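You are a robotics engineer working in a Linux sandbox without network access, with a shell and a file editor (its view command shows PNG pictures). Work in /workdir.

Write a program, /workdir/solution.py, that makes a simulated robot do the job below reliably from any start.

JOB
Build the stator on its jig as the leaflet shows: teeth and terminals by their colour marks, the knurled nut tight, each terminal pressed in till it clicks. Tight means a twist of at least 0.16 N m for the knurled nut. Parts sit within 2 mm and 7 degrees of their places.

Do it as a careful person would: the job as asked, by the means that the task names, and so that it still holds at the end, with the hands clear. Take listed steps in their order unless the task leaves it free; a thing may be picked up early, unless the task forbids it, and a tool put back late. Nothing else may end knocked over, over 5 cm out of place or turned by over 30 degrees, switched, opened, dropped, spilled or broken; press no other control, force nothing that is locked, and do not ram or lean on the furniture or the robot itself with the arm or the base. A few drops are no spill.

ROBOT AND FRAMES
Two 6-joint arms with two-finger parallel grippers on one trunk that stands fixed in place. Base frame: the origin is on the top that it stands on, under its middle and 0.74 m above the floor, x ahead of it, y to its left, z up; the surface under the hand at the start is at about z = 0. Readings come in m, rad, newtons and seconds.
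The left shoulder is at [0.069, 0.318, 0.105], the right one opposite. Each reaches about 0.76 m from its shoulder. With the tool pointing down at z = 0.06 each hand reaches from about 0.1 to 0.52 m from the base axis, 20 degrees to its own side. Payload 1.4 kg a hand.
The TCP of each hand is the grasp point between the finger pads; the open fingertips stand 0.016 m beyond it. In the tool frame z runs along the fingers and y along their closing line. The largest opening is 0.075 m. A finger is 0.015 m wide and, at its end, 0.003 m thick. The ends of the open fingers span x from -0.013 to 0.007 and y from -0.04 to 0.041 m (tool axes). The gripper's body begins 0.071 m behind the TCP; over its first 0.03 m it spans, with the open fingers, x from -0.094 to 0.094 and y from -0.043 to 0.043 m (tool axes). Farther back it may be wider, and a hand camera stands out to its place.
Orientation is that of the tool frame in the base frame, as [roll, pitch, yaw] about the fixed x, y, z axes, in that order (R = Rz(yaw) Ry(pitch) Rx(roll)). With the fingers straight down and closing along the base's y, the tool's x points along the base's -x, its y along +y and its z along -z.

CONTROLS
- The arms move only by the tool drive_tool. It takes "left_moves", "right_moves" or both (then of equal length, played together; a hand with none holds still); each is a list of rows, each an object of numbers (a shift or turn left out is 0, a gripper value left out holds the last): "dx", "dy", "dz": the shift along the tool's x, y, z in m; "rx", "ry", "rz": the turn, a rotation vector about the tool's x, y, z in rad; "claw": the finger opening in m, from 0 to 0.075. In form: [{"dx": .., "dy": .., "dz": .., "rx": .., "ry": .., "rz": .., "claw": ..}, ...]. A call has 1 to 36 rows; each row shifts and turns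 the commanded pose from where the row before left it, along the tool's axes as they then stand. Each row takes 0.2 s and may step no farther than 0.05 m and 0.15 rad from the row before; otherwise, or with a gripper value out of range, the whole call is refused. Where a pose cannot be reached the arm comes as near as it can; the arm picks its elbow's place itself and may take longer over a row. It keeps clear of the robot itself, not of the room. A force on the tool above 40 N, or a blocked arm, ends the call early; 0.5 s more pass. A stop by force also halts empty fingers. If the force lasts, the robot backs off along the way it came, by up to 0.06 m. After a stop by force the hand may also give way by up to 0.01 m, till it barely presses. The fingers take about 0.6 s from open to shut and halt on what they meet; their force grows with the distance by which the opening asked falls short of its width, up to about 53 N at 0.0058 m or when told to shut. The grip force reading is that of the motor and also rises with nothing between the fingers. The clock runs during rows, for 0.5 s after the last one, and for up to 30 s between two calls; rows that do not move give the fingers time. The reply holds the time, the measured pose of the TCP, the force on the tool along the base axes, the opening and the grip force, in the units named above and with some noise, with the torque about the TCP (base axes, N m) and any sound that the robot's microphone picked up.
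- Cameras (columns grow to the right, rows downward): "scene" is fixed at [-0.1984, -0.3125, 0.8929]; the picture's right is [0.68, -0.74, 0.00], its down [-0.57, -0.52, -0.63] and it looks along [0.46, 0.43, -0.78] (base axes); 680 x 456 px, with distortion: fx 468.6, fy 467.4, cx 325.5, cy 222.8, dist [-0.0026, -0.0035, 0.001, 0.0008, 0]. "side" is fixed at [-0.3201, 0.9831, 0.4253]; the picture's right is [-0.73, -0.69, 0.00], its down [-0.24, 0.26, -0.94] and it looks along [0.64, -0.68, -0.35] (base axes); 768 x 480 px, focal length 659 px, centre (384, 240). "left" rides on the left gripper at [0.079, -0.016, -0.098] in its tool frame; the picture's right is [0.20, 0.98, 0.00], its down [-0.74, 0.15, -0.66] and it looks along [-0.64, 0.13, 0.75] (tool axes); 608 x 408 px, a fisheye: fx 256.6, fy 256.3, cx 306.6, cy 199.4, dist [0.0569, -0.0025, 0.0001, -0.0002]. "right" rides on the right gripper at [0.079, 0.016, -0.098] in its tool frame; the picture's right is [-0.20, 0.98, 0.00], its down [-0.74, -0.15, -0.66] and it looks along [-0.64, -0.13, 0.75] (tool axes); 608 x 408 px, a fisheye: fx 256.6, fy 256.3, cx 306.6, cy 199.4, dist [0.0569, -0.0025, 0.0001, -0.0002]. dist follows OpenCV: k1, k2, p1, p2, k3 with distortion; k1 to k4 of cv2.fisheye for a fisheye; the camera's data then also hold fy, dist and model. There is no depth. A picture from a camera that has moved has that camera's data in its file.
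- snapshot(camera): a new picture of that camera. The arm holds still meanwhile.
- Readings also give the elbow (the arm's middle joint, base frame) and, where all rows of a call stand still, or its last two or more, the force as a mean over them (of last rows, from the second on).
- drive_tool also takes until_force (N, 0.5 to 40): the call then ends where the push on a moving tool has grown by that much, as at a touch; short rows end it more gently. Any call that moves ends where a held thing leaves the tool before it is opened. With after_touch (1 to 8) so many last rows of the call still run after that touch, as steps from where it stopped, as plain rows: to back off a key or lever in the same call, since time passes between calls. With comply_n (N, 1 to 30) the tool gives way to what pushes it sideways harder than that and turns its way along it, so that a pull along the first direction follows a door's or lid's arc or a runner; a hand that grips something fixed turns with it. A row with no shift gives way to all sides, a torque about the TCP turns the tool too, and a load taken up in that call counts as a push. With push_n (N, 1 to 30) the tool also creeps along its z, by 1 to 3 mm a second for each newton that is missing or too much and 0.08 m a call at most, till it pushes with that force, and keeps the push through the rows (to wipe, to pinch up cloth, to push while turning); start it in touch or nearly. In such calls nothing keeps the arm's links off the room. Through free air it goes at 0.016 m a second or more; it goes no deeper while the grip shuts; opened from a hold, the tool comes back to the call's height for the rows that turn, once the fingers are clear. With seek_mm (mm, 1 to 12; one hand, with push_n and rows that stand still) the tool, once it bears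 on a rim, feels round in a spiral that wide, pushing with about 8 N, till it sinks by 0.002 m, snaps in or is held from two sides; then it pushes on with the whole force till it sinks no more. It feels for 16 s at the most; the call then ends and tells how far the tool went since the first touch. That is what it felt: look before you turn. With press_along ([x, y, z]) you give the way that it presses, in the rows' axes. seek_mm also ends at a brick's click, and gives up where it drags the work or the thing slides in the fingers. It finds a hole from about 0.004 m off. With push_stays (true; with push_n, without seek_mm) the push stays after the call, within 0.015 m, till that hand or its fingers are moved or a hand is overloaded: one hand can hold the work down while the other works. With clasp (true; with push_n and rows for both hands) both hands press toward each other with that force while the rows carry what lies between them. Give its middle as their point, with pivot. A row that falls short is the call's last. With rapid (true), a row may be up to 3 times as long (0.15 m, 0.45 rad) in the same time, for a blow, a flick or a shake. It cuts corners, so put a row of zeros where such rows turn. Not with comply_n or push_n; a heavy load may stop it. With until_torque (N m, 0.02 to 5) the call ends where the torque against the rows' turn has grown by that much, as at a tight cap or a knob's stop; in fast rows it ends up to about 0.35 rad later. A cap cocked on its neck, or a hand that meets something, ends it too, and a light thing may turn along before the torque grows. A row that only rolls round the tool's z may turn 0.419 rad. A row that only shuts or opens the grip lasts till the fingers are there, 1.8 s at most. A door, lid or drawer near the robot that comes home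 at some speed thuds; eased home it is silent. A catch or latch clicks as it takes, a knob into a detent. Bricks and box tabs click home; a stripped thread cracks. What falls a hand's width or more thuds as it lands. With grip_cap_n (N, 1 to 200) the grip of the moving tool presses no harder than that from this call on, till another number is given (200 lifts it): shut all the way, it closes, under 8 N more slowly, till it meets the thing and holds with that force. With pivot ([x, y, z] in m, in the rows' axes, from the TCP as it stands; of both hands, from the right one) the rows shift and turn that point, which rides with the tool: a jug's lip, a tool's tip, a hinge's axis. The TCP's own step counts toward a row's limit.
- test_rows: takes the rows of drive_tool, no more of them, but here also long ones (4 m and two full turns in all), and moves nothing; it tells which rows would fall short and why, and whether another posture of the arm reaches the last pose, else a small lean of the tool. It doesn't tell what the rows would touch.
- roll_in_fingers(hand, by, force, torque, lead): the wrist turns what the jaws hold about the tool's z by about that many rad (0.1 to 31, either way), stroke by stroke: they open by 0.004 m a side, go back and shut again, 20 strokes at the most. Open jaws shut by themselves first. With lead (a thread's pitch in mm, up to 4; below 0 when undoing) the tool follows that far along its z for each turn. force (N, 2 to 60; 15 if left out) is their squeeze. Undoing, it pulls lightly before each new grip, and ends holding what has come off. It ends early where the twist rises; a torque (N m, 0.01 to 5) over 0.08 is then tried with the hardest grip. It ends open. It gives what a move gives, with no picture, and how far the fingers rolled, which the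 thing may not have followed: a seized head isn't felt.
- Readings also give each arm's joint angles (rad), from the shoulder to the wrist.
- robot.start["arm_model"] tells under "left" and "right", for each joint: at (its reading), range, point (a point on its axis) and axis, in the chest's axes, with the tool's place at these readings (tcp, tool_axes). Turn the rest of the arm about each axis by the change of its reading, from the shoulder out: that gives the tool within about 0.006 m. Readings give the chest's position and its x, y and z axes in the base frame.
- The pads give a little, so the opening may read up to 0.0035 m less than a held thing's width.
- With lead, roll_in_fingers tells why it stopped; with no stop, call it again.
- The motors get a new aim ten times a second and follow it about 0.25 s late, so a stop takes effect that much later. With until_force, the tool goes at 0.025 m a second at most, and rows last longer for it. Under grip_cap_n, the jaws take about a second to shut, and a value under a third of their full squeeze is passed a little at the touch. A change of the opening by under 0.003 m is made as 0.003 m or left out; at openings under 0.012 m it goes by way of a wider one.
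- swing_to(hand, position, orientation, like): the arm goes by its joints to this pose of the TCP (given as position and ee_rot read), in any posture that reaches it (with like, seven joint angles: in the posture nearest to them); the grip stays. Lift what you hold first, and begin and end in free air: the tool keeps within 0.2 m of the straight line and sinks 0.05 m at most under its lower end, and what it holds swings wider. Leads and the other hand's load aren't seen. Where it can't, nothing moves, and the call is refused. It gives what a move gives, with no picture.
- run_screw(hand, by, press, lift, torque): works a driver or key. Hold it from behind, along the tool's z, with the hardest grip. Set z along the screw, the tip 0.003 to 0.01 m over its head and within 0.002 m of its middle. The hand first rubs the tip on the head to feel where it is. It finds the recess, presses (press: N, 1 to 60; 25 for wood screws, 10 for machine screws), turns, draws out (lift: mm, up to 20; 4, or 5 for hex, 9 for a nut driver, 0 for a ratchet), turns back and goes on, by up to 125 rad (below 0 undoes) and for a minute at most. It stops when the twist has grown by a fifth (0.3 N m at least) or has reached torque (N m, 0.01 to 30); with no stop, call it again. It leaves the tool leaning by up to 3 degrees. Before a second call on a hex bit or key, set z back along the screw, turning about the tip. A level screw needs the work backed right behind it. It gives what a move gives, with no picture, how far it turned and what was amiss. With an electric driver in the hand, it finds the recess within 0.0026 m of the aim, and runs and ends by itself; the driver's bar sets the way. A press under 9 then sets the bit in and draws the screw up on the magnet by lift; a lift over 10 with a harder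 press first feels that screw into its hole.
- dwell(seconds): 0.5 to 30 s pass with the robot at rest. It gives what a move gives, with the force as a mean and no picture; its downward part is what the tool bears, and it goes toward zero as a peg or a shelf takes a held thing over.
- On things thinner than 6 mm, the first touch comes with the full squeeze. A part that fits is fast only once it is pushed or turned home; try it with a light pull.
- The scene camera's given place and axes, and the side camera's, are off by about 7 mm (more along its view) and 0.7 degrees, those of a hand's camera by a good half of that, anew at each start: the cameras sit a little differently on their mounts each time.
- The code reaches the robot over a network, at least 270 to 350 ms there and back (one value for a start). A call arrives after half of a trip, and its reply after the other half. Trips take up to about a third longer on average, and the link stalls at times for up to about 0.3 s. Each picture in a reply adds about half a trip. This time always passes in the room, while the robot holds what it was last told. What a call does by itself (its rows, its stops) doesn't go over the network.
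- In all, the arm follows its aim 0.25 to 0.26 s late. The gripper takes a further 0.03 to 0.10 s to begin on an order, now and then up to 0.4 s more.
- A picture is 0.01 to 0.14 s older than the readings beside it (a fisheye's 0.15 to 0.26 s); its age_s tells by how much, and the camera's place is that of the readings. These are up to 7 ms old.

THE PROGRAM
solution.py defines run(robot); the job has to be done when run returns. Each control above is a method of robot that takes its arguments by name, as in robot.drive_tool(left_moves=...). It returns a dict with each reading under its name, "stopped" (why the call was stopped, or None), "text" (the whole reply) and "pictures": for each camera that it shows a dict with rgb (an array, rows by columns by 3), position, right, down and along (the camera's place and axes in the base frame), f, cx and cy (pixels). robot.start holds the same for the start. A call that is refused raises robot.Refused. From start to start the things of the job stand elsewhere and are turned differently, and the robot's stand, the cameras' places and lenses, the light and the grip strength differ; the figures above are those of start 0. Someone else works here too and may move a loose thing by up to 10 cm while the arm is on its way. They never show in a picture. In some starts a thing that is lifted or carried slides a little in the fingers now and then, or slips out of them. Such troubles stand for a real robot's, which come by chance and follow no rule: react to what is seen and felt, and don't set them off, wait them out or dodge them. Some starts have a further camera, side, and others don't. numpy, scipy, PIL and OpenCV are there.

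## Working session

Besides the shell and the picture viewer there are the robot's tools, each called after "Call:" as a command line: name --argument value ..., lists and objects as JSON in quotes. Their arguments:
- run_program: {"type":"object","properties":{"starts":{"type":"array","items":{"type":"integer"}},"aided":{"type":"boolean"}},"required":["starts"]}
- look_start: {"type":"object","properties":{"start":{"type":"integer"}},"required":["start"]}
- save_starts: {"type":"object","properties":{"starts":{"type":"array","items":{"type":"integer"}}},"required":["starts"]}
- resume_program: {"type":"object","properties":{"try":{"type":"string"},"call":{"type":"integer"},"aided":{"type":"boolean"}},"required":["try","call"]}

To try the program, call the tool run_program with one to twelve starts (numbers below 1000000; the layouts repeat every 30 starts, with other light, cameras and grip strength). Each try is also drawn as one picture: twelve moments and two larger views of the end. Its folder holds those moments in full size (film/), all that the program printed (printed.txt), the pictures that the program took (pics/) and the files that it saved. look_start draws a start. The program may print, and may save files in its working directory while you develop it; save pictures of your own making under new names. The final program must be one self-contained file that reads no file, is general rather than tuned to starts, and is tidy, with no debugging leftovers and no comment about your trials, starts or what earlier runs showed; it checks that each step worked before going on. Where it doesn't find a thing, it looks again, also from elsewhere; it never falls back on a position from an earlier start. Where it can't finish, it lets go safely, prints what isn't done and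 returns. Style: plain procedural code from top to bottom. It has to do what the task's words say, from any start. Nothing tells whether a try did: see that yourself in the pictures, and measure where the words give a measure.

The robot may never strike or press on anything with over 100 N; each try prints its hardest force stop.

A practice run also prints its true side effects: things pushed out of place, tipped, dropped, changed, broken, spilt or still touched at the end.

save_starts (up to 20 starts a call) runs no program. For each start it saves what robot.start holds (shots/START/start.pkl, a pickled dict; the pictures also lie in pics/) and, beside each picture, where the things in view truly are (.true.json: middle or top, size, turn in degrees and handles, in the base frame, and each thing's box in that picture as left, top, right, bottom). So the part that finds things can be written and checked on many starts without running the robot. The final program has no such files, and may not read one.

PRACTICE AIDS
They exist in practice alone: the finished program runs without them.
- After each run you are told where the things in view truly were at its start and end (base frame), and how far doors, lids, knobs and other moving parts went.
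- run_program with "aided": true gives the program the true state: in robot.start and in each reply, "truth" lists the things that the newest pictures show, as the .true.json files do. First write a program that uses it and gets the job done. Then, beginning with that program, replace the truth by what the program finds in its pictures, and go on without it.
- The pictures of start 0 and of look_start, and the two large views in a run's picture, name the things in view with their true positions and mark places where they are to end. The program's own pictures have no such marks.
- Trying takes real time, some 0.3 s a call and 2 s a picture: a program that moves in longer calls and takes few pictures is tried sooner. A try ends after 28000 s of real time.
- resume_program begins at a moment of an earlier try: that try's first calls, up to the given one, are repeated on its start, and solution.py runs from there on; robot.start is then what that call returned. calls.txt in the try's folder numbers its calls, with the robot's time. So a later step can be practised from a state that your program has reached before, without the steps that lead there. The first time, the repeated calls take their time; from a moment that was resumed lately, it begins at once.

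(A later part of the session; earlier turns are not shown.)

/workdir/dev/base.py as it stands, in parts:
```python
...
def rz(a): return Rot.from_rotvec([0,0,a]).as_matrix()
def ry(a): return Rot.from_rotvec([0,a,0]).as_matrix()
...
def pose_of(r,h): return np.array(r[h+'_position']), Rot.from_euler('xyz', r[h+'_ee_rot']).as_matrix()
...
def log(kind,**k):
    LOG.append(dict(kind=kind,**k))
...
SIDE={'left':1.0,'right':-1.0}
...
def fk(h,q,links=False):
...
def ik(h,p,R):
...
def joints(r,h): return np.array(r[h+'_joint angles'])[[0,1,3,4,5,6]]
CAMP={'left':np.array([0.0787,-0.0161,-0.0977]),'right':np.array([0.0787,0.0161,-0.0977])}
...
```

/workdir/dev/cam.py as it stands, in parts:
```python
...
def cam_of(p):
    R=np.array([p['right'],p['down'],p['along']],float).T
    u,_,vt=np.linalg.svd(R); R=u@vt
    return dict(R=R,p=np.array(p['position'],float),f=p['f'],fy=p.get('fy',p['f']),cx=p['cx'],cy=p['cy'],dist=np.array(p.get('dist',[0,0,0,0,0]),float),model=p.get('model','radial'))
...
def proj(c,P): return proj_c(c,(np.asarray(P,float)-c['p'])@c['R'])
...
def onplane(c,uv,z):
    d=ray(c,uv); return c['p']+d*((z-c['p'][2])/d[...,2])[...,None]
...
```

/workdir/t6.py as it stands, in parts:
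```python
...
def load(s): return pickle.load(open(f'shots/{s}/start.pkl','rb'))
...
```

```bash
cd /workdir; cat > mt.py <<'E'
import sys,cv2,numpy as np,glob
def montage(ims,cols,out,scale=1):
    ims=[cv2.resize(i,None,fx=scale,fy=scale,interpolation=cv2.INTER_AREA if scale<1 else cv2.INTER_CUBIC) for i in ims]
    H=max(i.shape[0] for i in ims);W=max(i.shape[1] for i in ims)
    ims=[cv2.copyMakeBorder(i,0,H-i.shape[0],0,W-i.shape[1],0) for i in ims]
    while len(ims)%cols: ims.append(ims[0]*0)
    cv2.imwrite(out,np.vstack([np.hstack(ims[i:i+cols]) for i in range(0,len(ims),cols)]))
if __name__=='__main__':
    cols=int(sys.argv[1]);scale=float(sys.argv[2]);ims=[]
    for f in sys.argv[3:]:
        im=cv2.imread(f);cv2.putText(im,f.split('/')[-1][:-4],(5,20),0,0.6,(0,255,255),2);ims.append(im)
    montage(ims,cols,'v/h.png',scale)
E
python3 mt.py 3 1 $(ls runs/005_start2/pics/*left.png | sed -n '3~3p' | head -9); ls runs/005_start2/pics/*.png | xargs -n1 basename | tr '\n' ' '
```

```text
000_left.png 000_right.png 000_scene.png 000_side.png 002_left.png 004_right.png 007_left.png 009_left.png 012_left.png 014_left.png 016_left.png 019_left.png 022_left.png 024_left.png 026_left.png 029_left.png 031_left.png 033_left.png 036_left.png 038_left.png 041_left.png 043_left.png 046_left.png 048_left.png 051_left.png 053_left.png 056_left.png 058_left.png 060_left.png 063_left.png 065_left.png 068_left.png 070_left.png 073_left.png 077_right.png 079_right.png 081_right.png 084_right.png 086_right.png 089_right.png 091_right.png 094_right.png 096_right.png 098_right.png 101_right.png 103_right.png 105_right.png 108_right.png 110_right.png 112_right.png 115_right.png 117_right.png 119_right.png 122_right.png 124_right.png 126_right.png 129_right.png 131_right.png 133_right.png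 135_right.png 138_right.png 140_right.png 
```

View /workdir/v/h.png

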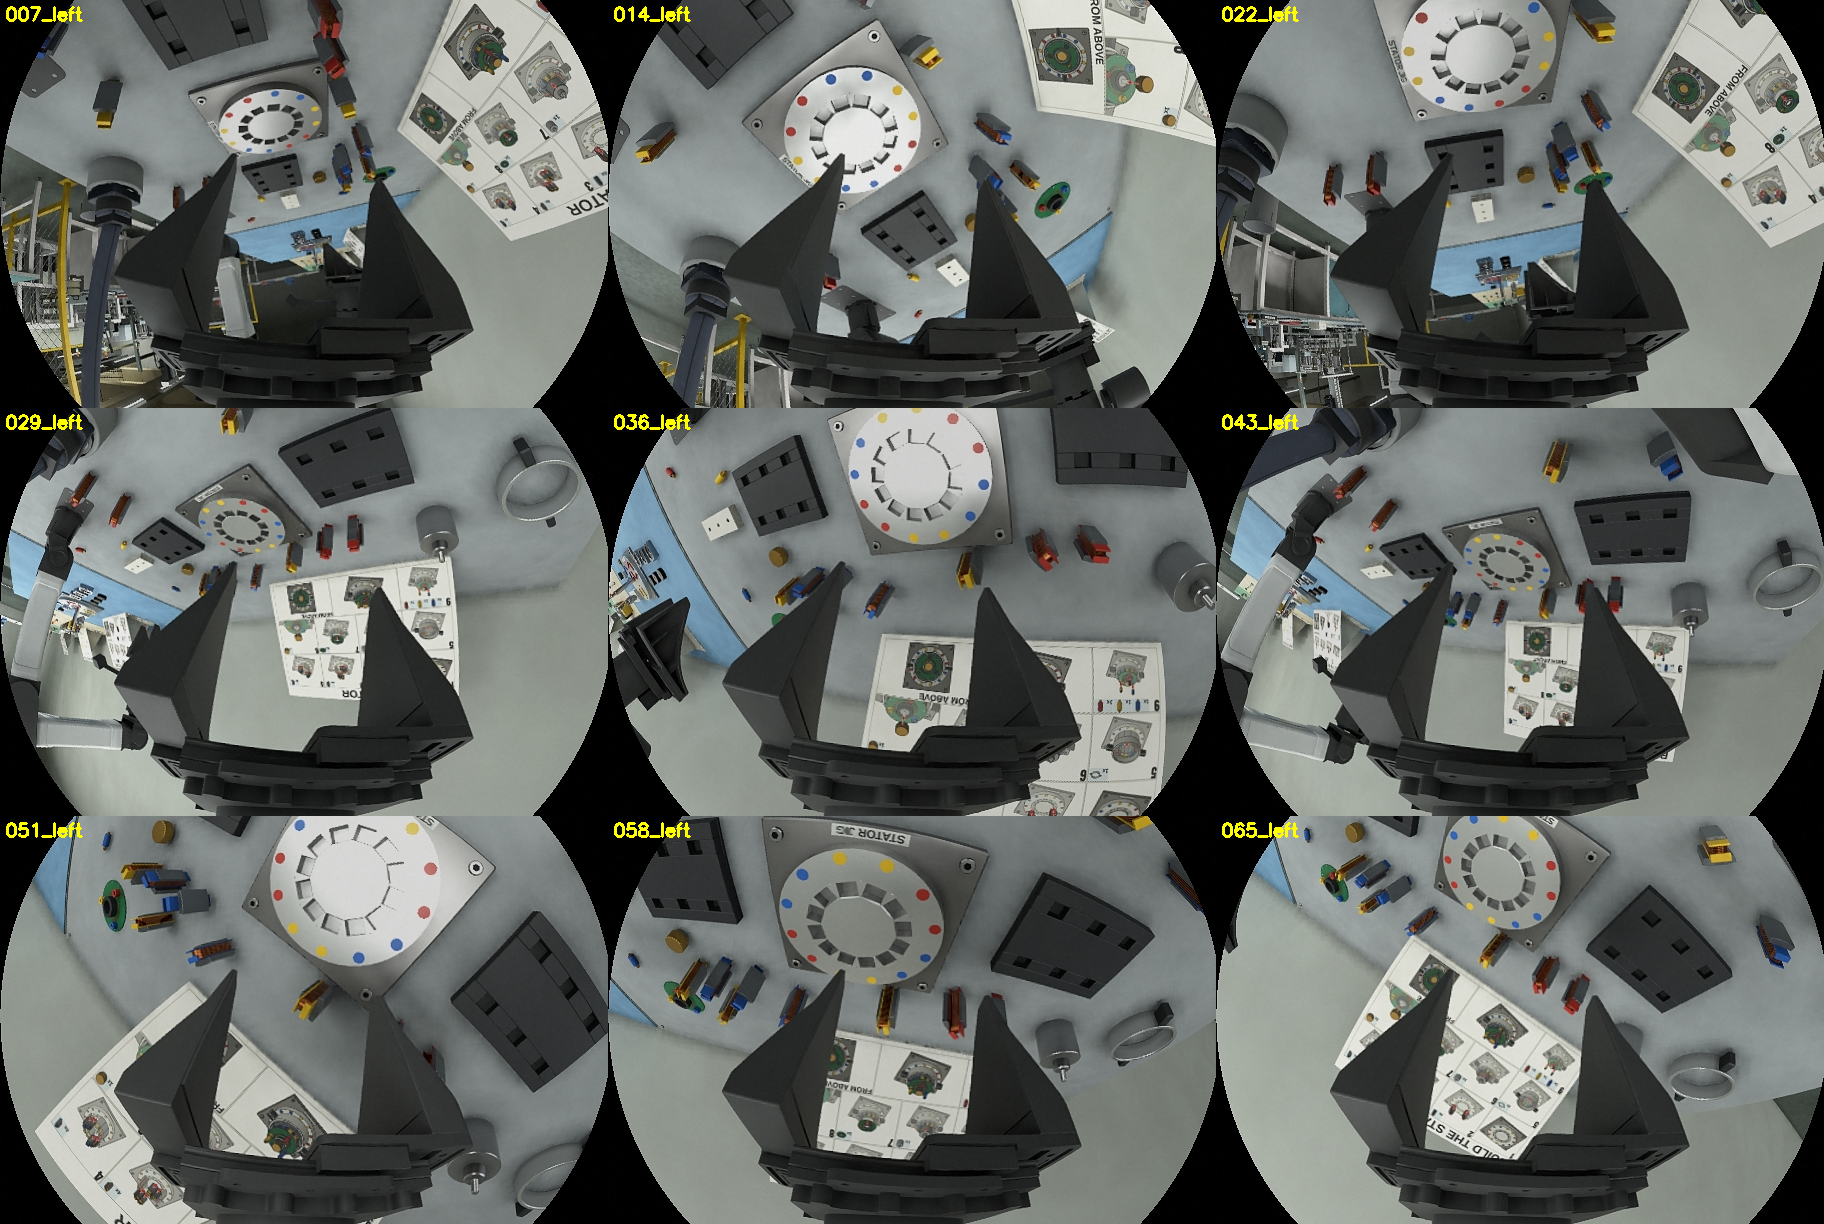

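```bash
cd /workdir; cat > dev/dots.py <<'E'
import sys; sys.path.insert(0,'/workdir/dev')
from base import *
from cam import *
from scipy.optimize import least_squares
DOTC=[1,2,2,0,0,1,1,2,2,0,0,1]
ANG=np.radians(15+30*np.arange(12))
def colours(rgb):
    f=rgb.astype(np.float32); r,g,b=f[...,0],f[...,1],f[...,2]; s=f.max(-1)+15
    return [(r-np.maximum(g,b)-np.abs(g-b))/s,(np.minimum(r,g)-b-np.abs(r-g)*0.5)/s,(b-r)/s]
def blobs(rgb):
    out=[]
    for k,m in enumerate(colours(rgb)):
        n,lab,st,ce=cv2.connectedComponentsWithStats((m>(0.15,0.15,0.3)[k]).astype(np.uint8))
        for i in range(1,n):
            x,y,w,h,a=st[i]
            if 6<a<700 and a>0.55*w*h and x>1 and y>1 and x+w<607 and y+h<407:
                sub=m[y-2:y+h+2,x-2:x+w+2]; wt=np.clip(sub/np.percentile(sub[lab[y-2:y+h+2,x-2:x+w+2]==i],80)*1.6-0.3,0,1)
                yy,xx=np.mgrid[y-2:y+h+2,x-2:x+w+2][:,:wt.shape[0],:wt.shape[1]]
                out.append((k,(wt*xx).sum()/wt.sum(),(wt*yy).sum()/wt.sum(),wt.sum()))
    return np.array(out).reshape(-1,4)
def moved(c,x):
    c=dict(c); c['R']=Rot.from_rotvec(x[:3]).as_matrix()@c['R']; c['p']=c['p']+x[3:6]; return c
def match(rgb,c,J,rad=0.0665):
    B=blobs(rgb)
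    D=np.stack([rad*np.cos(ANG),rad*np.sin(ANG),0*ANG],1)
    P=onplane(c,B[:,1:3],J[2])
    V=np.array([P[i]-D[j] for i in range(len(B)) for j in range(12) if DOTC[j]==B[i,0]])
    V=V[np.linalg.norm(V-J,axis=1)<0.06]
    if len(V)<5: return None
    cnt=np.exp(-((V[:,None]-V[None])**2).sum(-1)/0.008**2).sum(1); C=V[cnt.argmax()]
    x=np.r_[0,0,0,J-C]
    for tol in (10,6,3,1.5):
        U=proj(moved(c,x),J+D); d=np.linalg.norm(U[:,None]-B[None,:,1:3],axis=2)+1e3*(np.array(DOTC)[:,None]!=B[None,:,0])
        ok=d.min(1)<tol; uv=B[d.argmin(1),1:3]
        if ok.sum()<6: return None
        s=least_squares(lambda x:(proj(moved(c,x),J+D[ok])-uv[ok]).ravel(),x,loss='soft_l1',f_scale=0.5); x=s.x
    return ok,uv,moved(c,x),np.sqrt(np.mean(s.fun**2)),B[d.argmin(1),3]
if __name__=='__main__':
    L=pickle.load(open(sys.argv[1]+'/log.pkl','rb')); J=np.array([0.28,0.015,0.02]); out=[]
    for e in L:
        if e['kind']!='snap': continue
        h=e['h']; p=e['s']['pictures'][h]; c=cam_of(p); m=match(p['rgb'],c,J)
        if m is None: print(h,'none'); continue
        ok,uv,c2,rms,ar=m; pt,Rt=pose_of(e['r'],h); dR=c2['R']@c['R'].T
        print(h,ok.sum(),round(rms,2),'rot(tool)',np.degrees(Rt.T@Rot.from_matrix(dR).as_rotvec()).round(2),'tcp',((c2['p']+dR@(pt-c['p'])-pt)*1000).round(1),'q',joints(e['r'],h).round(2),'cmd',((pt-e['cmd'][0])*1000).round(1))
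        out.append(dict(h=h,ok=ok,uv=uv,c=c,c2=c2,q=joints(e['r'],h),r=e['r'],cmd=e['cmd'],rgb=p['rgb']))
    pickle.dump(out,open(sys.argv[1]+'/dots.pkl','wb'))
E
python3 dev/dots.py runs/005_start2
```

```text
left 7 0.19 rot(tool) [-0.02  5.67  0.58] tcp [-8.1 -2.2  1.3] q [0.   0.08 1.55 1.42 1.57 0.  ] cmd [-0.3 -1.9  0.2]
right none
left 12 0.06 rot(tool) [ 4.43  0.05 -2.25] tcp [ -9.1   1.2 -13.8] q [ 0.25 -0.3   1.81  1.24  1.09 -1.58] cmd [-0.4  1.  -1.7]
left none
left none
left 12 0.25 rot(tool) [5.5  1.83 1.47] tcp [ -2.6   8.8 -14.9] q [ 0.98  0.1   1.53  1.15  1.72 -1.29] cmd [ 0.8 -0.5  2.1]
left none
left 12 0.06 rot(tool) [ 3.63  3.69 -1.35] tcp [-10.3   4.6  -9.7] q [ 0.47 -0.05  1.76  1.16  1.24 -0.86] cmd [ 0.6  0.  -0.9]
left none
left 12 0.05 rot(tool) [ 2.74  4.93 -0.87] tcp [ -8.1   9.6 -12.7] q [ 0.78 -0.07  1.76  1.09  1.31 -0.63] cmd [-0.1 -1.8  1.8]
left 8 0.04 rot(tool) [ 1.43  5.82 -0.46] tcp [ -4.6  10.7 -13.2] q [ 0.93  0.26  1.36  1.17  1.42 -0.39] cmd [-1.8 -2.6  1. ]
left none
left 12 0.06 rot(tool) [-1.21  5.87  1.03] tcp [-7.4 11.4 -9.4] q [ 0.93 -0.14  1.61  1.33  1.69  0.1 ] cmd [0.  1.7 0.3]
left 12 0.06 rot(tool) [-1.61  5.66  0.58] tcp [-5.9  8.5 -6.9] q [0.84 0.46 1.2  1.38 1.6  0.14] cmd [-0.8  0.3 -1.7]
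left 11 0.06 rot(tool) [-1.59  5.41 -1.18] tcp [-8.1  4.2 -6.6] q [0.6  0.39 1.15 1.42 1.28 0.17] cmd [-0.4 -1.  -2.6]
left 12 0.05 rot(tool) [-2.    5.74  0.37] tcp [ -7.   13.4 -14.9] q [ 0.99 -0.47  2.04  1.1   1.56  0.27] cmd [-0.2 -0.4 -1.7]
left 9 0.04 rot(tool) [-2.3   4.49 -1.88] tcp [-9.6 -1.3 -5.2] q [ 0.18 -0.01  1.88  1.11  1.13  0.48] cmd [-0.3 -0.8 -0.5]
left none
left none
left none
left 10 0.06 rot(tool) [-3.92  3.56 -1.92] tcp [ -8.1   1.1 -10.3] q [0.42 0.17 1.7  0.95 1.12 0.82] cmd [ 0.1 -1.1 -0.2]
left none
left 7 0.04 rot(tool) [-4.46  3.27  0.74] tcp [-8.2  6.2 -6.6] q [0.61 0.27 1.49 1.3  1.64 0.91] cmd [-0.4 -1.7 -1.1]
left 11 0.03 rot(tool) [-4.96  3.32  1.56] tcp [ -6.5  12.2 -13.4] q [ 0.94 -0.04  1.83  1.06  1.78  0.93] cmd [-1.4  0.2 -2.1]
left 12 0.04 rot(tool) [-4.69  3.02 -0.82] tcp [-9.7  4.4 -9.8] q [ 0.53 -0.01  1.81  1.1   1.32  0.98] cmd [-1.  -0.2 -1. ]
left 12 0.05 rot(tool) [-4.67  3.02 -1.51] tcp [ -8.9   1.9 -14.5] q [ 0.46 -0.18  2.07  0.77  1.19  0.99] cmd [ 0.8 -0.8 -1. ]
left 10 0.03 rot(tool) [-5.26  2.7   1.16] tcp [ -7.2   8.7 -17.6] q [ 0.83 -0.47  1.95  1.08  1.69  1.1 ] cmd [ 0.5 -0.8 -1.2]
left 11 0.04 rot(tool) [-5.53  2.2   0.28] tcp [-7.3  9.4 -7.5] q [0.81 0.08 1.57 1.39 1.61 1.12] cmd [-0.8 -0.4 -0.1]
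left 11 0.04 rot(tool) [-5.44  1.99  1.66] tcp [-3.1 10.9 -8.9] q [1.02 0.42 1.24 1.46 1.86 1.14] cmd [-1.2 -1.4  1.9]
left none
right 12 0.05 rot(tool) [ 2.57  1.49 -0.76] tcp [-13.9  -6.3   8.5] q [ 0.6  -0.26  2.03  0.97  1.17 -1.95] cmd [-0.2 -0.4  0.2]
right 6 0.03 rot(tool) [ 2.35  1.41 -0.35] tcp [-17.9   0.    6.1] q [ 0.99 -0.09  1.67  1.43  1.3  -1.83] cmd [ 0.8  1.4 -1.4]
right 12 0.11 rot(tool) [ 2.61  1.18 -0.47] tcp [-16.   -0.4   6.2] q [ 0.87  0.17  1.48  1.18  1.34 -1.82] cmd [-2.1 -0.4 -1.1]
right 10 0.04 rot(tool) [2.69 0.54 0.76] tcp [-19.6   1.7  -0.1] q [ 1.2   0.28  1.48  1.33  1.71 -1.59] cmd [-0.2  0.8 -0.7]
right 11 0.05 rot(tool) [ 2.65  0.17 -0.11] tcp [-15.6   1.4   3.4] q [ 0.99  0.32  1.28  1.32  1.47 -1.43] cmd [-0.5  0.3 -0.9]
right 12 0.06 rot(tool) [ 2.72 -0.01 -0.4 ] tcp [-14.5  -1.7   6.8] q [ 0.83  0.    1.6   1.17  1.39 -1.35] cmd [ 1.   2.1 -2.2]
right 6 0.05 rot(tool) [ 2.3   0.1  -0.18] tcp [-15.7   2.5   3.9] q [ 1.06  0.27  1.29  1.35  1.36 -1.24] cmd [-0.2 -0.8  2. ]
right 9 0.03 rot(tool) [ 2.34 -0.62 -0.77] tcp [-13.7  -3.1   8.1] q [ 0.78 -0.04  1.67  1.01  1.24 -1.03] cmd [-0.1  1.2 -0.8]
right 10 0.06 rot(tool) [ 2.19 -0.67  0.24] tcp [-17.2   0.2   4.3] q [ 1.11  0.05  1.79  0.89  1.63 -1.02] cmd [-1.9  0.9  1.7]
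right 10 0.06 rot(tool) [ 1.9  -1.19  0.41] tcp [-15.5   2.1   0.4] q [ 1.07  0.49  1.19  1.31  1.69 -0.77] cmd [-0.6 -0.5  0.1]
right 6 0.02 rot(tool) [ 1.98 -1.09 -0.77] tcp [-11.9  -2.5   7. ] q [ 0.75  0.21  1.25  1.24  1.23 -0.73] cmd [-0.2  0.8 -1. ]
right 11 0.04 rot(tool) [ 1.78 -1.18  0.63] tcp [-18.4   0.3   2.7] q [ 1.2   0.02  1.75  1.07  1.78 -0.62] cmd [-0.1  2.2 -0.9]
right 11 0.07 rot(tool) [ 1.62 -1.42  0.29] tcp [-19.6  -0.7   4.8] q [ 1.17 -0.17  1.95  0.92  1.76 -0.57] cmd [-0.8  0.8  0.2]
right 11 0.05 rot(tool) [ 0.73 -1.69  0.74] tcp [-17.1   0.8   0.7] q [ 1.2   0.29  1.41  1.25  1.75 -0.08] cmd [ 1.6 -2.4  0.3]
right 11 0.05 rot(tool) [ 0.72 -1.97  0.45] tcp [-14.2  -0.3  -1.1] q [ 1.04  0.48  1.25  1.34  1.65 -0.05] cmd [ 0.3 -1.4  0.1]
right 7 0.04 rot(tool) [ 0.57 -2.14 -0.66] tcp [-8.  -9.9  3.9] q [0.39 0.36 1.13 1.44 1.2  0.  ] cmd [ 1.7  0.3 -1.6]
right 8 0.04 rot(tool) [ 0.46 -1.78  0.72] tcp [-15.1   0.1   0.7] q [1.08 0.44 1.33 1.14 1.82 0.02] cmd [-1.1 -0.1  2.3]
right 11 0.04 rot(tool) [ 0.37 -2.25 -0.73] tcp [-13.6  -7.3   6.3] q [ 0.63 -0.23  1.73  1.18  1.28  0.06] cmd [-1.1  2.4  1.6]
right 8 0.04 rot(tool) [ 0.54 -2.22 -0.08] tcp [-9.2 -6.5  3. ] q [0.7  0.31 1.5  0.96 1.43 0.07] cmd [-2.4 -2.7 -3.9]
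right 10 0.05 rot(tool) [-0.16 -1.94  0.11] tcp [-13.9  -2.4   3.1] q [0.94 0.22 1.47 1.08 1.59 0.31] cmd [-2.9 -2.1 -3.6]
right 11 0.07 rot(tool) [-0.09 -2.11 -0.01] tcp [-17.5  -4.    5.2] q [ 1.01 -0.34  1.88  1.14  1.49  0.35] cmd [ 2.9 -0.2 -1.1]
right 11 0.12 rot(tool) [-0.87 -2.41 -0.48] tcp [-16.  -10.6   6.4] q [ 0.47 -0.64  1.96  1.38  1.38  0.47] cmd [1.1 1.6 0.7]
right 11 0.05 rot(tool) [-0.87 -1.68  0.36] tcp [-15.5  -4.8   3.9] q [ 0.98 -0.12  2.    0.8   1.68  0.66] cmd [-0.7  0.7  1.3]
right 11 0.09 rot(tool) [-1.64 -1.46 -0.17] tcp [-18.3  -7.4   5.6] q [ 0.79 -0.65  2.13  1.21  1.5   0.94] cmd [ 1.1  1.7 -0.3]
right 11 0.09 rot(tool) [-1.53 -0.72  0.37] tcp [-21.4  -3.9   5.3] q [ 1.24 -0.38  1.94  1.09  1.76  1.19] cmd [-0.7 -2.5 -1. ]
right 11 0.05 rot(tool) [-1.94 -0.63  0.37] tcp [-18.1  -3.6   1.8] q [ 0.97 -0.    1.64  1.4   1.65  1.34] cmd [-0.3 -1.5 -1.9]
right 12 0.1 rot(tool) [-1.66 -0.16  0.77] tcp [-22.7  -3.3   4.5] q [ 1.24 -0.33  1.86  1.25  1.88  1.47] cmd [0.6 0.3 0.3]
right 11 0.05 rot(tool) [-2.03  0.29 -0.2 ] tcp [-14.1  -4.1   1.9] q [0.79 0.46 1.18 1.4  1.42 1.69] cmd [-0.7 -2.5  0. ]
```

```bash
cd /workdir; cat > t7.py <<'E'
import sys; sys.path.insert(0,'dev')
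from dots import *
O=pickle.load(open(sys.argv[1]+'/dots.pkl','rb'))
O=[o for o in O if o['ok'].sum()>=9]
CR={}
for h in SIDE:
    Rs=[pose_of(o['r'],h)[1].T@o['c']['R'] for o in O if o['h']==h]
    CR[h]=Rot.from_matrix(np.array(Rs)).mean().as_matrix()
    print(h,CR[h].T.round(5),np.mean([pose_of(o['r'],h)[1].T@(o['c']['p']-pose_of(o['r'],h)[0]) for o in O if o['h']==h],0).round(5))
def grav(h,q):
    p,R,p2,p3,p4,w=fk(h,q,True); s=SIDE[h]
    a=rz(-s*q[0])@[0,1,0]; a5=rz(-s*q[0])@ry(q[1]+q[2]+q[3]-np.pi)@[s,0,0]
    g=w+R@[0.005,0,0.06]
    ms=[((p2+p3)/2,1.3),((p3+p4)/2,1.0),(p4,0.45),(w,0.4),(g,0.7)]
    def T(o,ax,k): return sum(np.cross(c-o,[0,0,-9.81*m])@ax for c,m in ms[k:])
    return np.array([0,T(p2,a,0),T(p3,a,1),T(p4,a,3),T(w,a5,4),0])
for o in O:
    o['qq']=ik(o['h'],o['c']['p']-o['c']['R']@CR[o['h']].T@CAMP[o['h']],o['c']['R']@CR[o['h']].T)
    o['g']=grav(o['h'],o['qq']); o['lag']=ik(o['h'],*o['cmd'])-o['qq']
def model(o,x,mode):
    h=o['h']; a=x[5:35] if h=='left' else x[35:65]
    q=o['qq']+a[:6]
    if 'g' in mode: q=q+a[12:18]*o['g']
    if 'b' in mode: q=q+a[18:24]*np.tanh(o['lag']/0.002)
    if 's' in mode: q=q+a[24:30]*(o['qq']-[0.8,0,1.6,1.2,1.5,0])
    p,R=fk(h,q); c=dict(o['c']); c['p']=p+R@(CAMP[h]+a[6:9]); c['R']=R@Rot.from_rotvec(a[9:12]).as_matrix()@CR[h]
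    return c
def res(x,mode,prior=True):
    D=x[:3]+np.stack([x[4]*np.cos(ANG+x[3]),x[4]*np.sin(ANG+x[3]),0*ANG],1)
    r=[(proj(model(o,x,mode),D[o['ok']])-o['uv'][o['ok']]).ravel() for o in O]
    if not prior: return r
    return np.concatenate(r+[x[5:]*3])
for mode in ('','g','gb','gs','gbs'):
    x=np.r_[0.28,0.015,0.02,0,0.0665,np.zeros(60)]
    s=least_squares(res,x,args=(mode,)); x=s.x
    print(mode,'rms px',np.sqrt(np.mean(np.concatenate(res(x,mode,False))**2)),'jig',x[:5])
    for a in (x[5:35],x[35:]): print('  off',np.degrees(a[:6]).round(2),'camp',(a[6:9]*1e3).round(1),'camr',np.degrees(a[9:12]).round(2),'g',np.degrees(a[12:18]).round(3),'b',np.degrees(a[18:24]).round(2),'s',a[24:].round(3))
    if mode in('g','gbs'):
      for o,r in zip(O,res(x,mode,False)):
        D=x[:3]+np.stack([x[4]*np.cos(ANG+x[3]),x[4]*np.sin(ANG+x[3]),0*ANG],1); c=model(o,x,mode);h=o['h']
        y=least_squares(lambda y:(proj(moved(c,y),D[o['ok']])-o['uv'][o['ok']]).ravel(),np.zeros(6)).x; c2=moved(c,y)
        f=lambda c:ik(h,c['p']-c['R']@CR[h].T@CAMP[h],c['R']@CR[h].T)
        if mode=='g': print(h[0],np.sqrt(np.mean(r**2)).round(2),'dq',np.degrees(f(c2)-f(c)).round(2),'lag',np.degrees(o['lag']).round(2),o['g'].round(2))
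E
python3 t7.py runs/005_start2
```

```text
left [[ 0.2027  0.9792 -0.0003]
 [-0.7395  0.1529 -0.6556]
 [-0.642   0.1331  0.7551]] [ 0.0787 -0.0162 -0.0979]
right [[-0.2037  0.979  -0.0005]
 [-0.7384 -0.154  -0.6565]
 [-0.6428 -0.1334  0.7543]] [ 0.0789  0.0162 -0.0979]
 rms px 0.6428553014189654 jig [0.2827 0.0354 0.0246 0.0558 0.0652]
  off [-3.45  0.44  1.49  4.36 -0.61 -0.21] camp [-1.3 -1.1 -0. ] camr [-0.49  0.08  0.22] g [-0. -0. -0. -0. -0.  0.] b [-0.  0.  0.  0.  0.  0.] s [-0.  0.  0. -0. -0.  0.]
  off [ 2.55  0.24 -0.12 -2.23 -0.61 -0.11] camp [-1.9 -1.9 -2.1] camr [ 0.3 -0.1 -0.1] g [0. 0. 0. 0. 0. 0.] b [0. 0. 0. 0. 0. 0.] s [0. 0. 0. 0. 0. 0.]
g rms px 0.45063671145726164 jig [0.2784 0.0317 0.0242 0.0523 0.0648]
  off [-2.6  -1.2  -0.76  4.7  -0.79  0.01] camp [-2.6 -0.9  6.6] camr [-0.46  0.37 -0.  ] g [-0.     0.117  0.379  0.975  3.355  0.   ] b [ 0. -0.  0.  0.  0.  0.] s [ 0.  0. -0.  0.  0. -0.]
  off [ 2.85 -2.33  0.04 -2.27 -0.54  0.04] camp [-4.8 -1.   0.1] camr [0.53 0.48 0.04] g [0.    0.164 0.236 0.066 2.981 0.   ] b [0. 0. 0. 0. 0. 0.] s [0. 0. 0. 0. 0. 0.]
l 0.27 dq [-0.03 -0.23  0.04  0.01  0.13  0.07] lag [ 0.24  0.02 -0.17 -0.28  0.13  0.14] [0.   2.81 5.29 0.45 0.15 0.  ]
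l 0.59 dq [ 1.07  0.58 -0.56  0.43  1.2   0.91] lag [-0.09  0.02  0.33 -0.25 -0.22  0.51] [ 0.    6.22  5.41  0.42 -0.09  0.  ]
l 0.24 dq [ 0.43 -0.32  0.11 -0.11  0.43  0.36] lag [ 0.02  0.06 -0.2   0.2  -0.06  0.24] [0.   4.89 5.34 0.3  0.11 0.  ]
l 0.36 dq [ 0.86 -0.18  0.23 -0.35  0.97  0.63] lag [-0.61  0.47 -0.15  0.48 -0.55 -0.25] [0.   4.85 5.44 0.41 0.08 0.  ]
l 0.39 dq [ 1.87  0.21 -0.11  0.25  1.66  1.86] lag [ 0.45  0.51 -0.32  0.11  0.61  0.73] [ 0.    4.01  5.15  0.37 -0.04  0.  ]
l 0.45 dq [ 0.85 -0.49  0.65 -0.5   1.24  0.86] lag [-0.35  0.86 -1.54  1.25 -0.5   0.41] [ 0.    8.75  5.1   0.09 -0.01  0.  ]
l 0.53 dq [ 0.53 -1.07  1.36 -0.98  0.73  0.6 ] lag [-0.36  0.19 -0.8   0.74 -0.33  0.03] [0.   8.26 5.07 0.18 0.12 0.  ]
l 0.53 dq [ 2.03  0.13  0.04 -0.1   1.66  1.8 ] lag [-0.28 -0.12 -0.25  0.15 -0.32 -0.84] [0.   1.7  5.45 0.53 0.01 0.  ]
l 0.69 dq [-0.12 -0.93  0.57 -0.26 -0.06  0.02] lag [-0.29  0.2  -0.18  0.27 -0.19  0.11] [0.   5.14 5.23 0.17 0.19 0.  ]
l 0.2 dq [ 0.19 -1.16  1.12 -0.91  0.33  0.24] lag [-0.35  0.15 -0.02  0.23 -0.62 -0.1 ] [0.   6.82 5.39 0.33 0.19 0.  ]
l 0.76 dq [ 1.46 -0.11  0.26  0.01  1.65  1.45] lag [-0.05 -0.06 -0.35 -0.01  0.1  -0.41] [ 0.    5.03  5.41  0.34 -0.06  0.  ]
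l 0.22 dq [ 0.62 -0.89  0.68 -0.54  0.7   0.61] lag [-0.35  0.45 -0.55  0.46 -0.43 -0.1 ] [0.   5.25 5.34 0.27 0.12 0.  ]
l 0.31 dq [ 0.57 -0.99  0.63 -0.48  0.74  0.48] lag [-0.15 -0.45  0.36 -0.26 -0.29 -0.01] [0.   4.08 5.59 0.53 0.16 0.  ]
l 0.4 dq [ 2.33 -0.2   0.1   0.11  2.2   1.91] lag [-0.08 -0.43  0.12 -0.08 -0.07 -0.52] [ 0.    1.74  5.45  0.65 -0.02  0.  ]
l 0.82 dq [ 1.2  -0.14  0.09  0.02  1.32  1.53] lag [-0.2   0.41 -0.41  0.45 -0.09  0.01] [0.   5.76 5.12 0.11 0.02 0.  ]
l 0.66 dq [ 1.07 -0.03  0.46 -0.21  1.54  1.43] lag [-0.17  0.09  0.43 -0.3   0.3  -0.14] [ 0.    8.44  5.02  0.   -0.09  0.  ]
r 0.49 dq [ 0.05  0.32 -0.66  0.58  0.32  0.02] lag [ 0.1  -0.06  0.23 -0.48 -0.01 -0.26] [0.   3.35 5.55 0.48 0.12 0.  ]
r 0.39 dq [ 0.63 -0.21  0.33 -0.33  0.74  0.41] lag [ 0.05  0.31 -0.51 -0.08  0.52  0.07] [0.   6.73 5.39 0.39 0.06 0.  ]
r 0.43 dq [ 0.62  0.06  0.37 -0.41  0.88  0.84] lag [-0.1   0.49 -0.9   0.84 -0.    0.12] [ 0.    7.41  5.12  0.06 -0.09  0.  ]
r 0.24 dq [ 0.46 -0.24  0.58 -0.49  0.58  0.32] lag [-0.15  0.1  -0.29  0.03 -0.12  0.17] [0.   7.82 5.22 0.26 0.01 0.  ]
r 0.24 dq [ 0.44  0.14 -0.11  0.01  0.54  0.2 ] lag [-0.15 -0.32 -0.11  0.24 -0.05  0.19] [0.   5.41 5.4  0.43 0.04 0.  ]
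r 0.26 dq [ 0.31  0.14 -0.28  0.21  0.33  0.01] lag [-0.25 -0.21  0.09 -0.11 -0.28  0.12] [0.   5.18 5.55 0.56 0.09 0.  ]
r 0.21 dq [ 0.5   0.31 -0.3   0.25  0.74  0.34] lag [-0.2   0.5  -0.2   0.02  0.25 -0.18] [ 0.    5.93  5.53  0.46 -0.05  0.  ]
r 0.44 dq [ 0.47 -0.54  0.95 -0.7   0.65  0.37] lag [-0.04  0.75 -1.12  0.64  0.05  0.15] [ 0.    9.06  5.19  0.16 -0.07  0.  ]
r 0.39 dq [ 0.75  0.42 -0.2   0.14  1.09  0.69] lag [-0.16 -0.31  0.21 -0.03  0.03 -0.14] [ 0.    5.5   5.41  0.34 -0.1   0.  ]
r 0.86 dq [ 1.03  0.46 -0.44  0.46  1.08  0.59] lag [-0.19 -0.    0.12 -0.24  0.08  0.1 ] [ 0.    4.12  5.56  0.49 -0.09  0.  ]
r 0.29 dq [ 0.55 -0.17  0.56 -0.47  0.89  0.67] lag [ 0.27  0.46 -0.61  0.12 -0.11  0.16] [ 0.    7.56  5.24  0.2  -0.07  0.  ]
r 0.5 dq [ 0.4  -0.95  1.61 -1.22  0.73  0.43] lag [-0.01  0.84 -1.21  0.78 -0.34  0.06] [ 0.    8.89  5.12  0.07 -0.03  0.  ]
r 0.24 dq [ 0.35 -0.19  0.13 -0.15  0.33  0.2 ] lag [-0.71  0.24  0.15  0.11 -0.43 -0.3 ] [0.   3.45 5.34 0.5  0.11 0.  ]
r 0.26 dq [ 0.5  -0.63  0.99 -0.82  0.75  0.3 ] lag [ 0.05  0.59 -1.5   0.48  0.38  0.14] [0.   7.24 5.44 0.41 0.   0.  ]
r 0.21 dq [ 1.19  0.23 -0.19  0.04  1.23  1.03] lag [ 0.43 -0.12 -0.15  0.22 -0.02  0.5 ] [0.   2.66 5.4  0.51 0.04 0.  ]
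r 0.26 dq [ 0.78  0.13 -0.66  0.48  0.63  0.64] lag [-0.43 -0.18  0.21  0.21 -0.35 -0.36] [ 0.   -0.    4.96  0.47  0.09  0.  ]
r 0.78 dq [ 0.62 -0.18  0.18 -0.1   1.05  0.43] lag [-0.05  0.01  0.28 -0.38  0.13 -0.31] [ 0.    4.59  5.57  0.51 -0.02  0.  ]
r 0.31 dq [ 1.89  0.32 -0.75  0.59  1.46  1.52] lag [-0.13 -0.15 -0.08  0.44 -0.04  0.21] [0.   0.28 5.31 0.51 0.05 0.  ]
r 0.34 dq [ 1.81  0.72 -0.5   0.45  1.85  1.31] lag [ 0.04  0.47 -0.43 -0.33  0.04 -0.15] [ 0.    2.42  5.48  0.56 -0.04  0.  ]
r 0.43 dq [ 1.28 -0.16  0.44 -0.37  1.2   1.22] lag [ 0.01  0.36 -0.75  0.3  -0.25  0.07] [0.   5.09 5.11 0.12 0.   0.  ]
r 0.39 dq [ 2.22  0.91 -0.49  0.64  2.03  1.97] lag [ 0.48 -0.01  0.06 -0.    0.6   0.39] [ 0.    2.62  5.29  0.42 -0.09  0.  ]
r 0.26 dq [ 0.54 -1.05  1.44 -1.12  0.78  0.5 ] lag [ 0.25  0.54 -0.83  0.17  0.07  0.54] [0.   8.77 5.12 0.12 0.1  0.  ]
gb rms px 0.4210647423719814 jig [0.2785 0.0321 0.0237 0.0533 0.0649]
  off [-2.67 -1.46 -0.    4.5  -0.82 -0.  ] camp [-2.3 -1.1  6.6] camr [-0.5   0.33  0.01] g [0.    0.149 0.274 1.183 3.595 0.   ] b [ 0.04 -0.08 -0.04  0.03  0.03  0.07] s [-0. -0.  0. -0.  0.  0.]
  off [ 2.9  -2.3   0.6  -2.47 -0.51  0.03] camp [-4.7 -1.1  0. ] camr [0.54 0.48 0.03] g [ 0.     0.161  0.16   0.076  2.732 -0.   ] b [-0.03 -0.03 -0.03 -0.03 -0.01  0.04] s [0. 0. 0. 0. 0. 0.]
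gs rms px 0.4116317002429558 jig [0.2785 0.0352 0.0218 0.0557 0.0652]
  off [-2.86  2.76 -4.55  3.03 -0.82 -0.07] camp [-2.1 -0.3  2. ] camr [-0.39  0.53  0.07] g [ 0.    -0.781  1.497  1.359  8.246 -0.   ] b [-0.  0.  0.  0.  0. -0.] s [0.011 0.134 0.002 0.033 0.047 0.002]
  off [ 3.13  0.01 -1.49 -2.66 -0.55  0.06] camp [-3.9 -1.1 -0.2] camr [0.49 0.46 0.06] g [-0.    -0.171  0.484  0.191  3.512  0.   ] b [-0. -0.  0.  0. -0. -0.] s [-0.001  0.042  0.002  0.007  0.007 -0.002]
gbs rms px 0.38348488487008286 jig [0.2784 0.0357 0.021  0.0573 0.065 ]
  off [-2.9   2.78 -3.52  2.65 -0.76 -0.03] camp [-2.8 -0.8  2.5] camr [-0.51  0.51  0.04] g [-0.    -0.829  1.4    1.547  5.612  0.   ] b [ 0.02 -0.08 -0.05 -0.   -0.02  0.07] s [ 0.009  0.139 -0.004  0.028  0.028  0.002]
  off [ 3.22  0.52 -1.21 -2.89 -0.5   0.03] camp [-4.1 -1.2  0.6] camr [0.5  0.45 0.04] g [ 0.    -0.252  0.459  0.211  2.977  0.   ] b [-0.04 -0.03 -0.03 -0.03 -0.02  0.05] s [-0.003  0.05  -0.     0.004  0.004 -0.002]
```

```bash
cd /workdir; cat > t8.py <<'E'
import sys; sys.path.insert(0,'dev')
from dots import *
O=pickle.load(open(sys.argv[1]+'/dots.pkl','rb'))
O=[o for o in O if o['ok'].sum()>=9]
CR={}
for h in SIDE:
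    Rs=[pose_of(o['r'],h)[1].T@o['c']['R'] for o in O if o['h']==h]
    CR[h]=Rot.from_matrix(np.array(Rs)).mean().as_matrix()
def grav(h,q):
    p,R,p2,p3,p4,w=fk(h,q,True); s=SIDE[h]
    a=rz(-s*q[0])@[0,1,0]; a5=rz(-s*q[0])@ry(q[1]+q[2]+q[3]-np.pi)@[s,0,0]
    g=w+R@[0.005,0,0.06]
    ms=[((p2+p3)/2,1.3),((p3+p4)/2,1.0),(p4,0.45),(w,0.4),(g,0.7)]
    def T(o,ax,k): return sum(np.cross(c-o,[0,0,-9.81*m])@ax for c,m in ms[k:])
    return np.array([0,T(p2,a,0),T(p3,a,1),T(p4,a,3),T(w,a5,4),0])
for o in O:
    o['qq']=ik(o['h'],o['c']['p']-o['c']['R']@CR[o['h']].T@CAMP[o['h']],o['c']['R']@CR[o['h']].T)
    o['g']=grav(o['h'],o['qq']); o['lag']=ik(o['h'],*o['cmd'])-o['qq']
N=40
def model(o,x,mode):
    h=o['h']; a=x[7:7+N] if h=='left' else x[7+N:]
    q=o['qq']+a[:6]
    if 'g' in mode: q=q+a[12:18]*o['g']
    if 'b' in mode: q=q+a[18:24]*np.tanh(o['lag']/0.002)
    if 's' in mode: q=q+a[24:30]*(o['qq']-[0.8,0,1.6,1.2,1.5,0])
    p,R=fk(h,q)
    if 'B' in mode:
        b=np.array([0.06,0.3*SIDE[h],0]); Q=Rot.from_rotvec([a[30],a[31],0]).as_matrix(); p=b+Q@(p-b)+a[32:35]; R=Q@R
    c=dict(o['c']); c['p']=p+R@(CAMP[h]+a[6:9]); c['R']=R@Rot.from_rotvec(a[9:12]).as_matrix()@CR[h]
    if 'L' in mode: c['f']*=1+a[35]; c['fy']*=1+a[36]; c['cx']+=a[37]*250; c['cy']+=a[38]*250; c['dist']=c['dist']+[a[39],0,0,0]
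    return c
def dots(x,mode):
    D=np.stack([x[4]*np.cos(ANG+x[3]),x[4]*np.sin(ANG+x[3]),0*ANG],1)
    if 't' in mode: D=Rot.from_rotvec([x[5],x[6],0]).apply(D)
    return D+x[:3]
def res(x,mode,prior=True):
    D=dots(x,mode)
    r=[(proj(model(o,x,mode),D[o['ok']])-o['uv'][o['ok']]).ravel() for o in O]
    if not prior: return r
    return np.concatenate(r+[x[5:]*3])
for mode in sys.argv[2:]:
    x=np.r_[0.28,0.015,0.02,0,0.0665,0,0,np.zeros(2*N)]
    s=least_squares(res,x,args=(mode,),max_nfev=15); x=s.x
    print(mode,'rms px',np.sqrt(np.mean(np.concatenate(res(x,mode,False))**2)),'jig',x[:7])
    for a in (x[7:7+N],x[7+N:]):
        print('  off',np.degrees(a[:6]).round(2),'camp',(a[6:9]*1e3).round(1),'camr',np.degrees(a[9:12]).round(2),*(['g',np.degrees(a[12:18]).round(3)]*('g' in mode)),*(['b',np.degrees(a[18:24]).round(2)]*('b' in mode)),*(['s',a[24:30].round(3)]*('s' in mode)),*(['B',np.degrees(a[30:32]).round(2),a[32:35]*1e3]*('B' in mode)),*(['L',a[35:40]]*('L' in mode)))
for o,r in zip(O,res(x,mode,False)):
        D=dots(x,mode); c=model(o,x,mode);h=o['h']
        y=least_squares(lambda y:(proj(moved(c,y),D[o['ok']])-o['uv'][o['ok']]).ravel(),np.zeros(6)).x; c2=moved(c,y)
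        f=lambda c:ik(h,c['p']-c['R']@CR[h].T@CAMP[h],c['R']@CR[h].T)
        print(h[0],np.sqrt(np.mean(r**2)).round(2),'dq',np.degrees(f(c2)-f(c)).round(2),'lag',np.degrees(o['lag']).round(2))
E
python3 t8.py runs/005_start2 t L tg gB gBL gBLb
```

```text
t rms px 0.5512679261502185 jig [0.2826 0.0353 0.0217 0.055  0.0652 0.0031 0.024 ]
  off [-3.35  1.21  1.29  4.38 -0.55 -0.13] camp [-2.4 -0.6 -0.4] camr [-0.36  0.3   0.14]
  off [ 2.53  0.84 -0.21 -2.3  -0.65  0.01] camp [-2.6 -2.1 -2.9] camr [0.22 0.05 0.02]
L rms px 0.614985815719066 jig [ 0.2827  0.0353  0.0245  0.0562  0.0652 -0.      0.    ]
  off [-3.44  0.46  1.51  4.34 -0.62 -0.41] camp [-2.1 -1.8  1.1] camr [0.38 1.1  0.43] L [-0.0027 -0.0086 -0.0152 -0.0227  0.0086]
  off [ 2.55  0.18 -0.02 -2.29 -0.6   0.1 ] camp [-2.6 -2.1  1.8] camr [0.91 1.62 0.11] L [-0.0126 -0.0084 -0.017  -0.0337  0.0038]
tg rms px 0.3712310414946765 jig [ 0.2786  0.0313  0.0193  0.0502  0.065  -0.003   0.021 ]
  off [-2.55 -0.3  -0.37  4.43 -0.76  0.05] camp [-2.8 -0.3  7.1] camr [-0.29  0.46 -0.04] g [ 0.     0.093  0.308  1.104  3.748 -0.   ]
  off [ 2.76 -1.13  1.3  -2.56 -0.59  0.14] camp [-4.4 -1.7 -1.6] camr [0.34 0.43 0.15] g [0.    0.132 0.002 0.096 2.958 0.   ]
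gB rms px 0.3587430406869846 jig [0.2799 0.0225 0.0234 0.0078 0.0651 0.     0.    ]
  off [-0.08  0.99 -1.35  4.42 -0.68  0.06] camp [-3.1 -0.3  8.2] camr [-0.28  0.56 -0.06] g [ 0.     0.061  0.422  1.132  4.286 -0.   ] B [-0.56 -1.93] [12.8589  0.5536  0.1278]
  off [ 0.37 -0.59  1.   -2.67 -0.58  0.14] camp [-4.3 -1.6 -0.9] camr [0.35 0.45 0.15] g [-0.     0.105  0.018  0.188  2.765 -0.   ] B [ 0.3  -1.13] [-12.8613  -0.5548  -0.1226]
gBL rms px 0.3509019351386926 jig [ 0.2798  0.0226  0.0231  0.0075  0.065   0.     -0.    ]
  off [-0.06  1.07 -1.7   4.47 -0.68  0.06] camp [-3.2 -0.2  7.8] camr [-0.25  0.87 -0.06] g [-0.     0.066  0.477  1.117  4.363 -0.   ] B [-0.62 -1.95] [12.8972  0.4965 -0.1742] L [ 0.0019 -0.0021  0.001  -0.0047  0.0043]
  off [ 0.38 -0.53  0.98 -2.71 -0.57  0.38] camp [-4.7 -2.3  0.1] camr [ 1.22 -0.22  0.39] g [-0.     0.108  0.028  0.254  3.062  0.   ] B [ 0.37 -1.2 ] [-12.8939  -0.4956   0.1712] L [-0.0042 -0.0037 -0.016   0.0145 -0.0019]
gBLb rms px 0.33147707005134164 jig [0.2799 0.0229 0.0231 0.0074 0.0651 0.     0.    ]
  off [-0.07  0.45 -1.06  4.44 -0.73  0.01] camp [-2.6 -0.4  6.3] camr [-0.17  0.73 -0.01] g [-0.     0.096  0.388  1.143  4.038  0.   ] b [ 0.02 -0.05 -0.03  0.01  0.04  0.01] B [-0.35 -1.67] [13.3661  0.8395 -0.7009] L [ 0.0033 -0.0001 -0.0014 -0.0037  0.0043]
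  off [ 0.39 -0.57  1.31 -2.85 -0.55  0.34] camp [-4.7 -2.1  0.2] camr [1.03 0.04 0.35] g [-0.     0.1   -0.027  0.224  2.536 -0.   ] b [-0.03 -0.02 -0.01 -0.02 -0.01 -0.01] B [ 0.21 -1.06] [-13.3788  -0.8296   0.7017] L [-0.0043 -0.0052 -0.0124  0.0089 -0.0013]
l 0.32 dq [-0.61  0.32 -0.18  0.26 -0.4  -0.53] lag [ 0.24  0.02 -0.17 -0.28  0.13  0.14]
l 0.34 dq [ 0.05  0.33 -0.46  0.38  0.01 -0.01] lag [-0.09  0.02  0.33 -0.25 -0.22  0.51]
l 0.13 dq [-0.22  0.35 -0.39  0.35 -0.2  -0.32] lag [ 0.02  0.06 -0.2   0.2  -0.06  0.24]
l 0.12 dq [-0.21  0.18 -0.14  0.1  -0.25 -0.23] lag [-0.61  0.47 -0.15  0.48 -0.55 -0.25]
l 0.28 dq [ 0.36  0.44 -0.62  0.57  0.3   0.52] lag [ 0.45  0.51 -0.32  0.11  0.61  0.73]
l 0.43 dq [ 0.23  0.34 -0.53  0.33  0.36  0.09] lag [-0.35  0.86 -1.54  1.25 -0.5   0.41]
l 0.26 dq [-0.06 -0.13  0.27 -0.16 -0.04 -0.05] lag [-0.36  0.19 -0.8   0.74 -0.33  0.03]
l 0.45 dq [ 0.05 -0.05 -0.13  0.16 -0.13  0.3 ] lag [-0.28 -0.12 -0.25  0.15 -0.32 -0.84]
l 0.24 dq [-0.22  0.14 -0.1   0.13 -0.22 -0.28] lag [-0.29  0.2  -0.18  0.27 -0.19  0.11]
l 0.11 dq [ 0.05 -0.33  0.34 -0.28  0.07  0.08] lag [-0.35  0.15 -0.02  0.23 -0.62 -0.1 ]
l 0.51 dq [ 0.39  0.18 -0.22  0.28  0.33  0.47] lag [-0.05 -0.06 -0.35 -0.01  0.1  -0.41]
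l 0.24 dq [-0.01 -0.07  0.16 -0.17 -0.08 -0.1 ] lag [-0.35  0.45 -0.55  0.46 -0.43 -0.1 ]
l 0.22 dq [ 0.18 -0.39  0.34 -0.28  0.19  0.16] lag [-0.15 -0.45  0.36 -0.26 -0.29 -0.01]
l 0.28 dq [ 0.5   0.02 -0.16  0.22  0.51  0.66] lag [-0.08 -0.43  0.12 -0.08 -0.07 -0.52]
l 0.69 dq [ 0.05  0.61 -0.8   0.64  0.2   0.16] lag [-0.2   0.41 -0.41  0.45 -0.09  0.01]
l 0.26 dq [ 0.26  0.57 -0.58  0.44  0.45  0.38] lag [-0.17  0.09  0.43 -0.3   0.3  -0.14]
r 0.43 dq [-0.24  0.05 -0.06  0.11 -0.11 -0.14] lag [ 0.1  -0.06  0.23 -0.48 -0.01 -0.26]
r 0.37 dq [ 0.22 -0.13  0.2  -0.18  0.18  0.11] lag [ 0.05  0.31 -0.51 -0.08  0.52  0.07]
r 0.32 dq [ 0.11 -0.14  0.32 -0.32  0.2   0.19] lag [-0.1   0.49 -0.9   0.84 -0.    0.12]
r 0.11 dq [ 0.    0.04  0.01 -0.   -0.03 -0.09] lag [-0.15  0.1  -0.29  0.03 -0.12  0.17]
r 0.16 dq [-0.04  0.03 -0.04  0.06 -0.03 -0.09] lag [-0.15 -0.32 -0.11  0.24 -0.05  0.19]
r 0.16 dq [-0.07  0.14 -0.3   0.27 -0.1  -0.15] lag [-0.25 -0.21  0.09 -0.11 -0.28  0.12]
r 0.19 dq [-0.02  0.16 -0.23  0.21  0.01  0.02] lag [-0.2   0.5  -0.2   0.02  0.25 -0.18]
r 0.45 dq [ 0.02  0.05 -0.13  0.13 -0.09 -0.07] lag [-0.04  0.75 -1.12  0.64  0.05  0.15]
r 0.42 dq [ 0.11  0.21 -0.16  0.1   0.26  0.19] lag [-0.16 -0.31  0.21 -0.03  0.03 -0.14]
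r 0.69 dq [ 0.33  0.2  -0.26  0.28  0.22  0.19] lag [-0.19 -0.    0.12 -0.24  0.08  0.1 ]
r 0.19 dq [ 0.02  0.04 -0.02 -0.04  0.08  0.12] lag [ 0.27  0.46 -0.61  0.12 -0.11  0.16]
r 0.19 dq [-0.01 -0.37  0.57 -0.42  0.01 -0.04] lag [-0.01  0.84 -1.21  0.78 -0.34  0.06]
r 0.07 dq [-0.07 -0.13  0.2  -0.13 -0.08 -0.09] lag [-0.71  0.24  0.15  0.11 -0.43 -0.3 ]
r 0.1 dq [-0.03 -0.09  0.19 -0.18 -0.05 -0.1 ] lag [ 0.05  0.59 -1.5   0.48  0.38  0.14]
r 0.19 dq [ 0.23  0.14 -0.18  0.08  0.23  0.39] lag [ 0.43 -0.12 -0.15  0.22 -0.02  0.5 ]
r 0.21 dq [ 0.94 -0.26 -0.19  0.2   0.7   0.86] lag [-0.43 -0.18  0.21  0.21 -0.35 -0.36]
r 0.6 dq [ 0.04  0.03 -0.01 -0.01  0.22  0.17] lag [-0.05  0.01  0.28 -0.38  0.13 -0.31]
r 0.24 dq [ 1.13  0.19 -0.43  0.38  0.76  1.1 ] lag [-0.13 -0.15 -0.08  0.44 -0.04  0.21]
r 0.21 dq [ 0.2   0.41 -0.39  0.24  0.26  0.28] lag [ 0.04  0.47 -0.43 -0.33  0.04 -0.15]
r 0.38 dq [ 0.51 -0.09  0.26 -0.2   0.4   0.52] lag [ 0.01  0.36 -0.75  0.3  -0.25  0.07]
r 0.32 dq [ 0.6   0.48 -0.33  0.36  0.52  0.75] lag [ 0.48 -0.01  0.06 -0.    0.6   0.39]
r 0.21 dq [-0.02 -0.49  0.77 -0.61 -0.07 -0.16] lag [ 0.25  0.54 -0.83  0.17  0.07  0.54]
```

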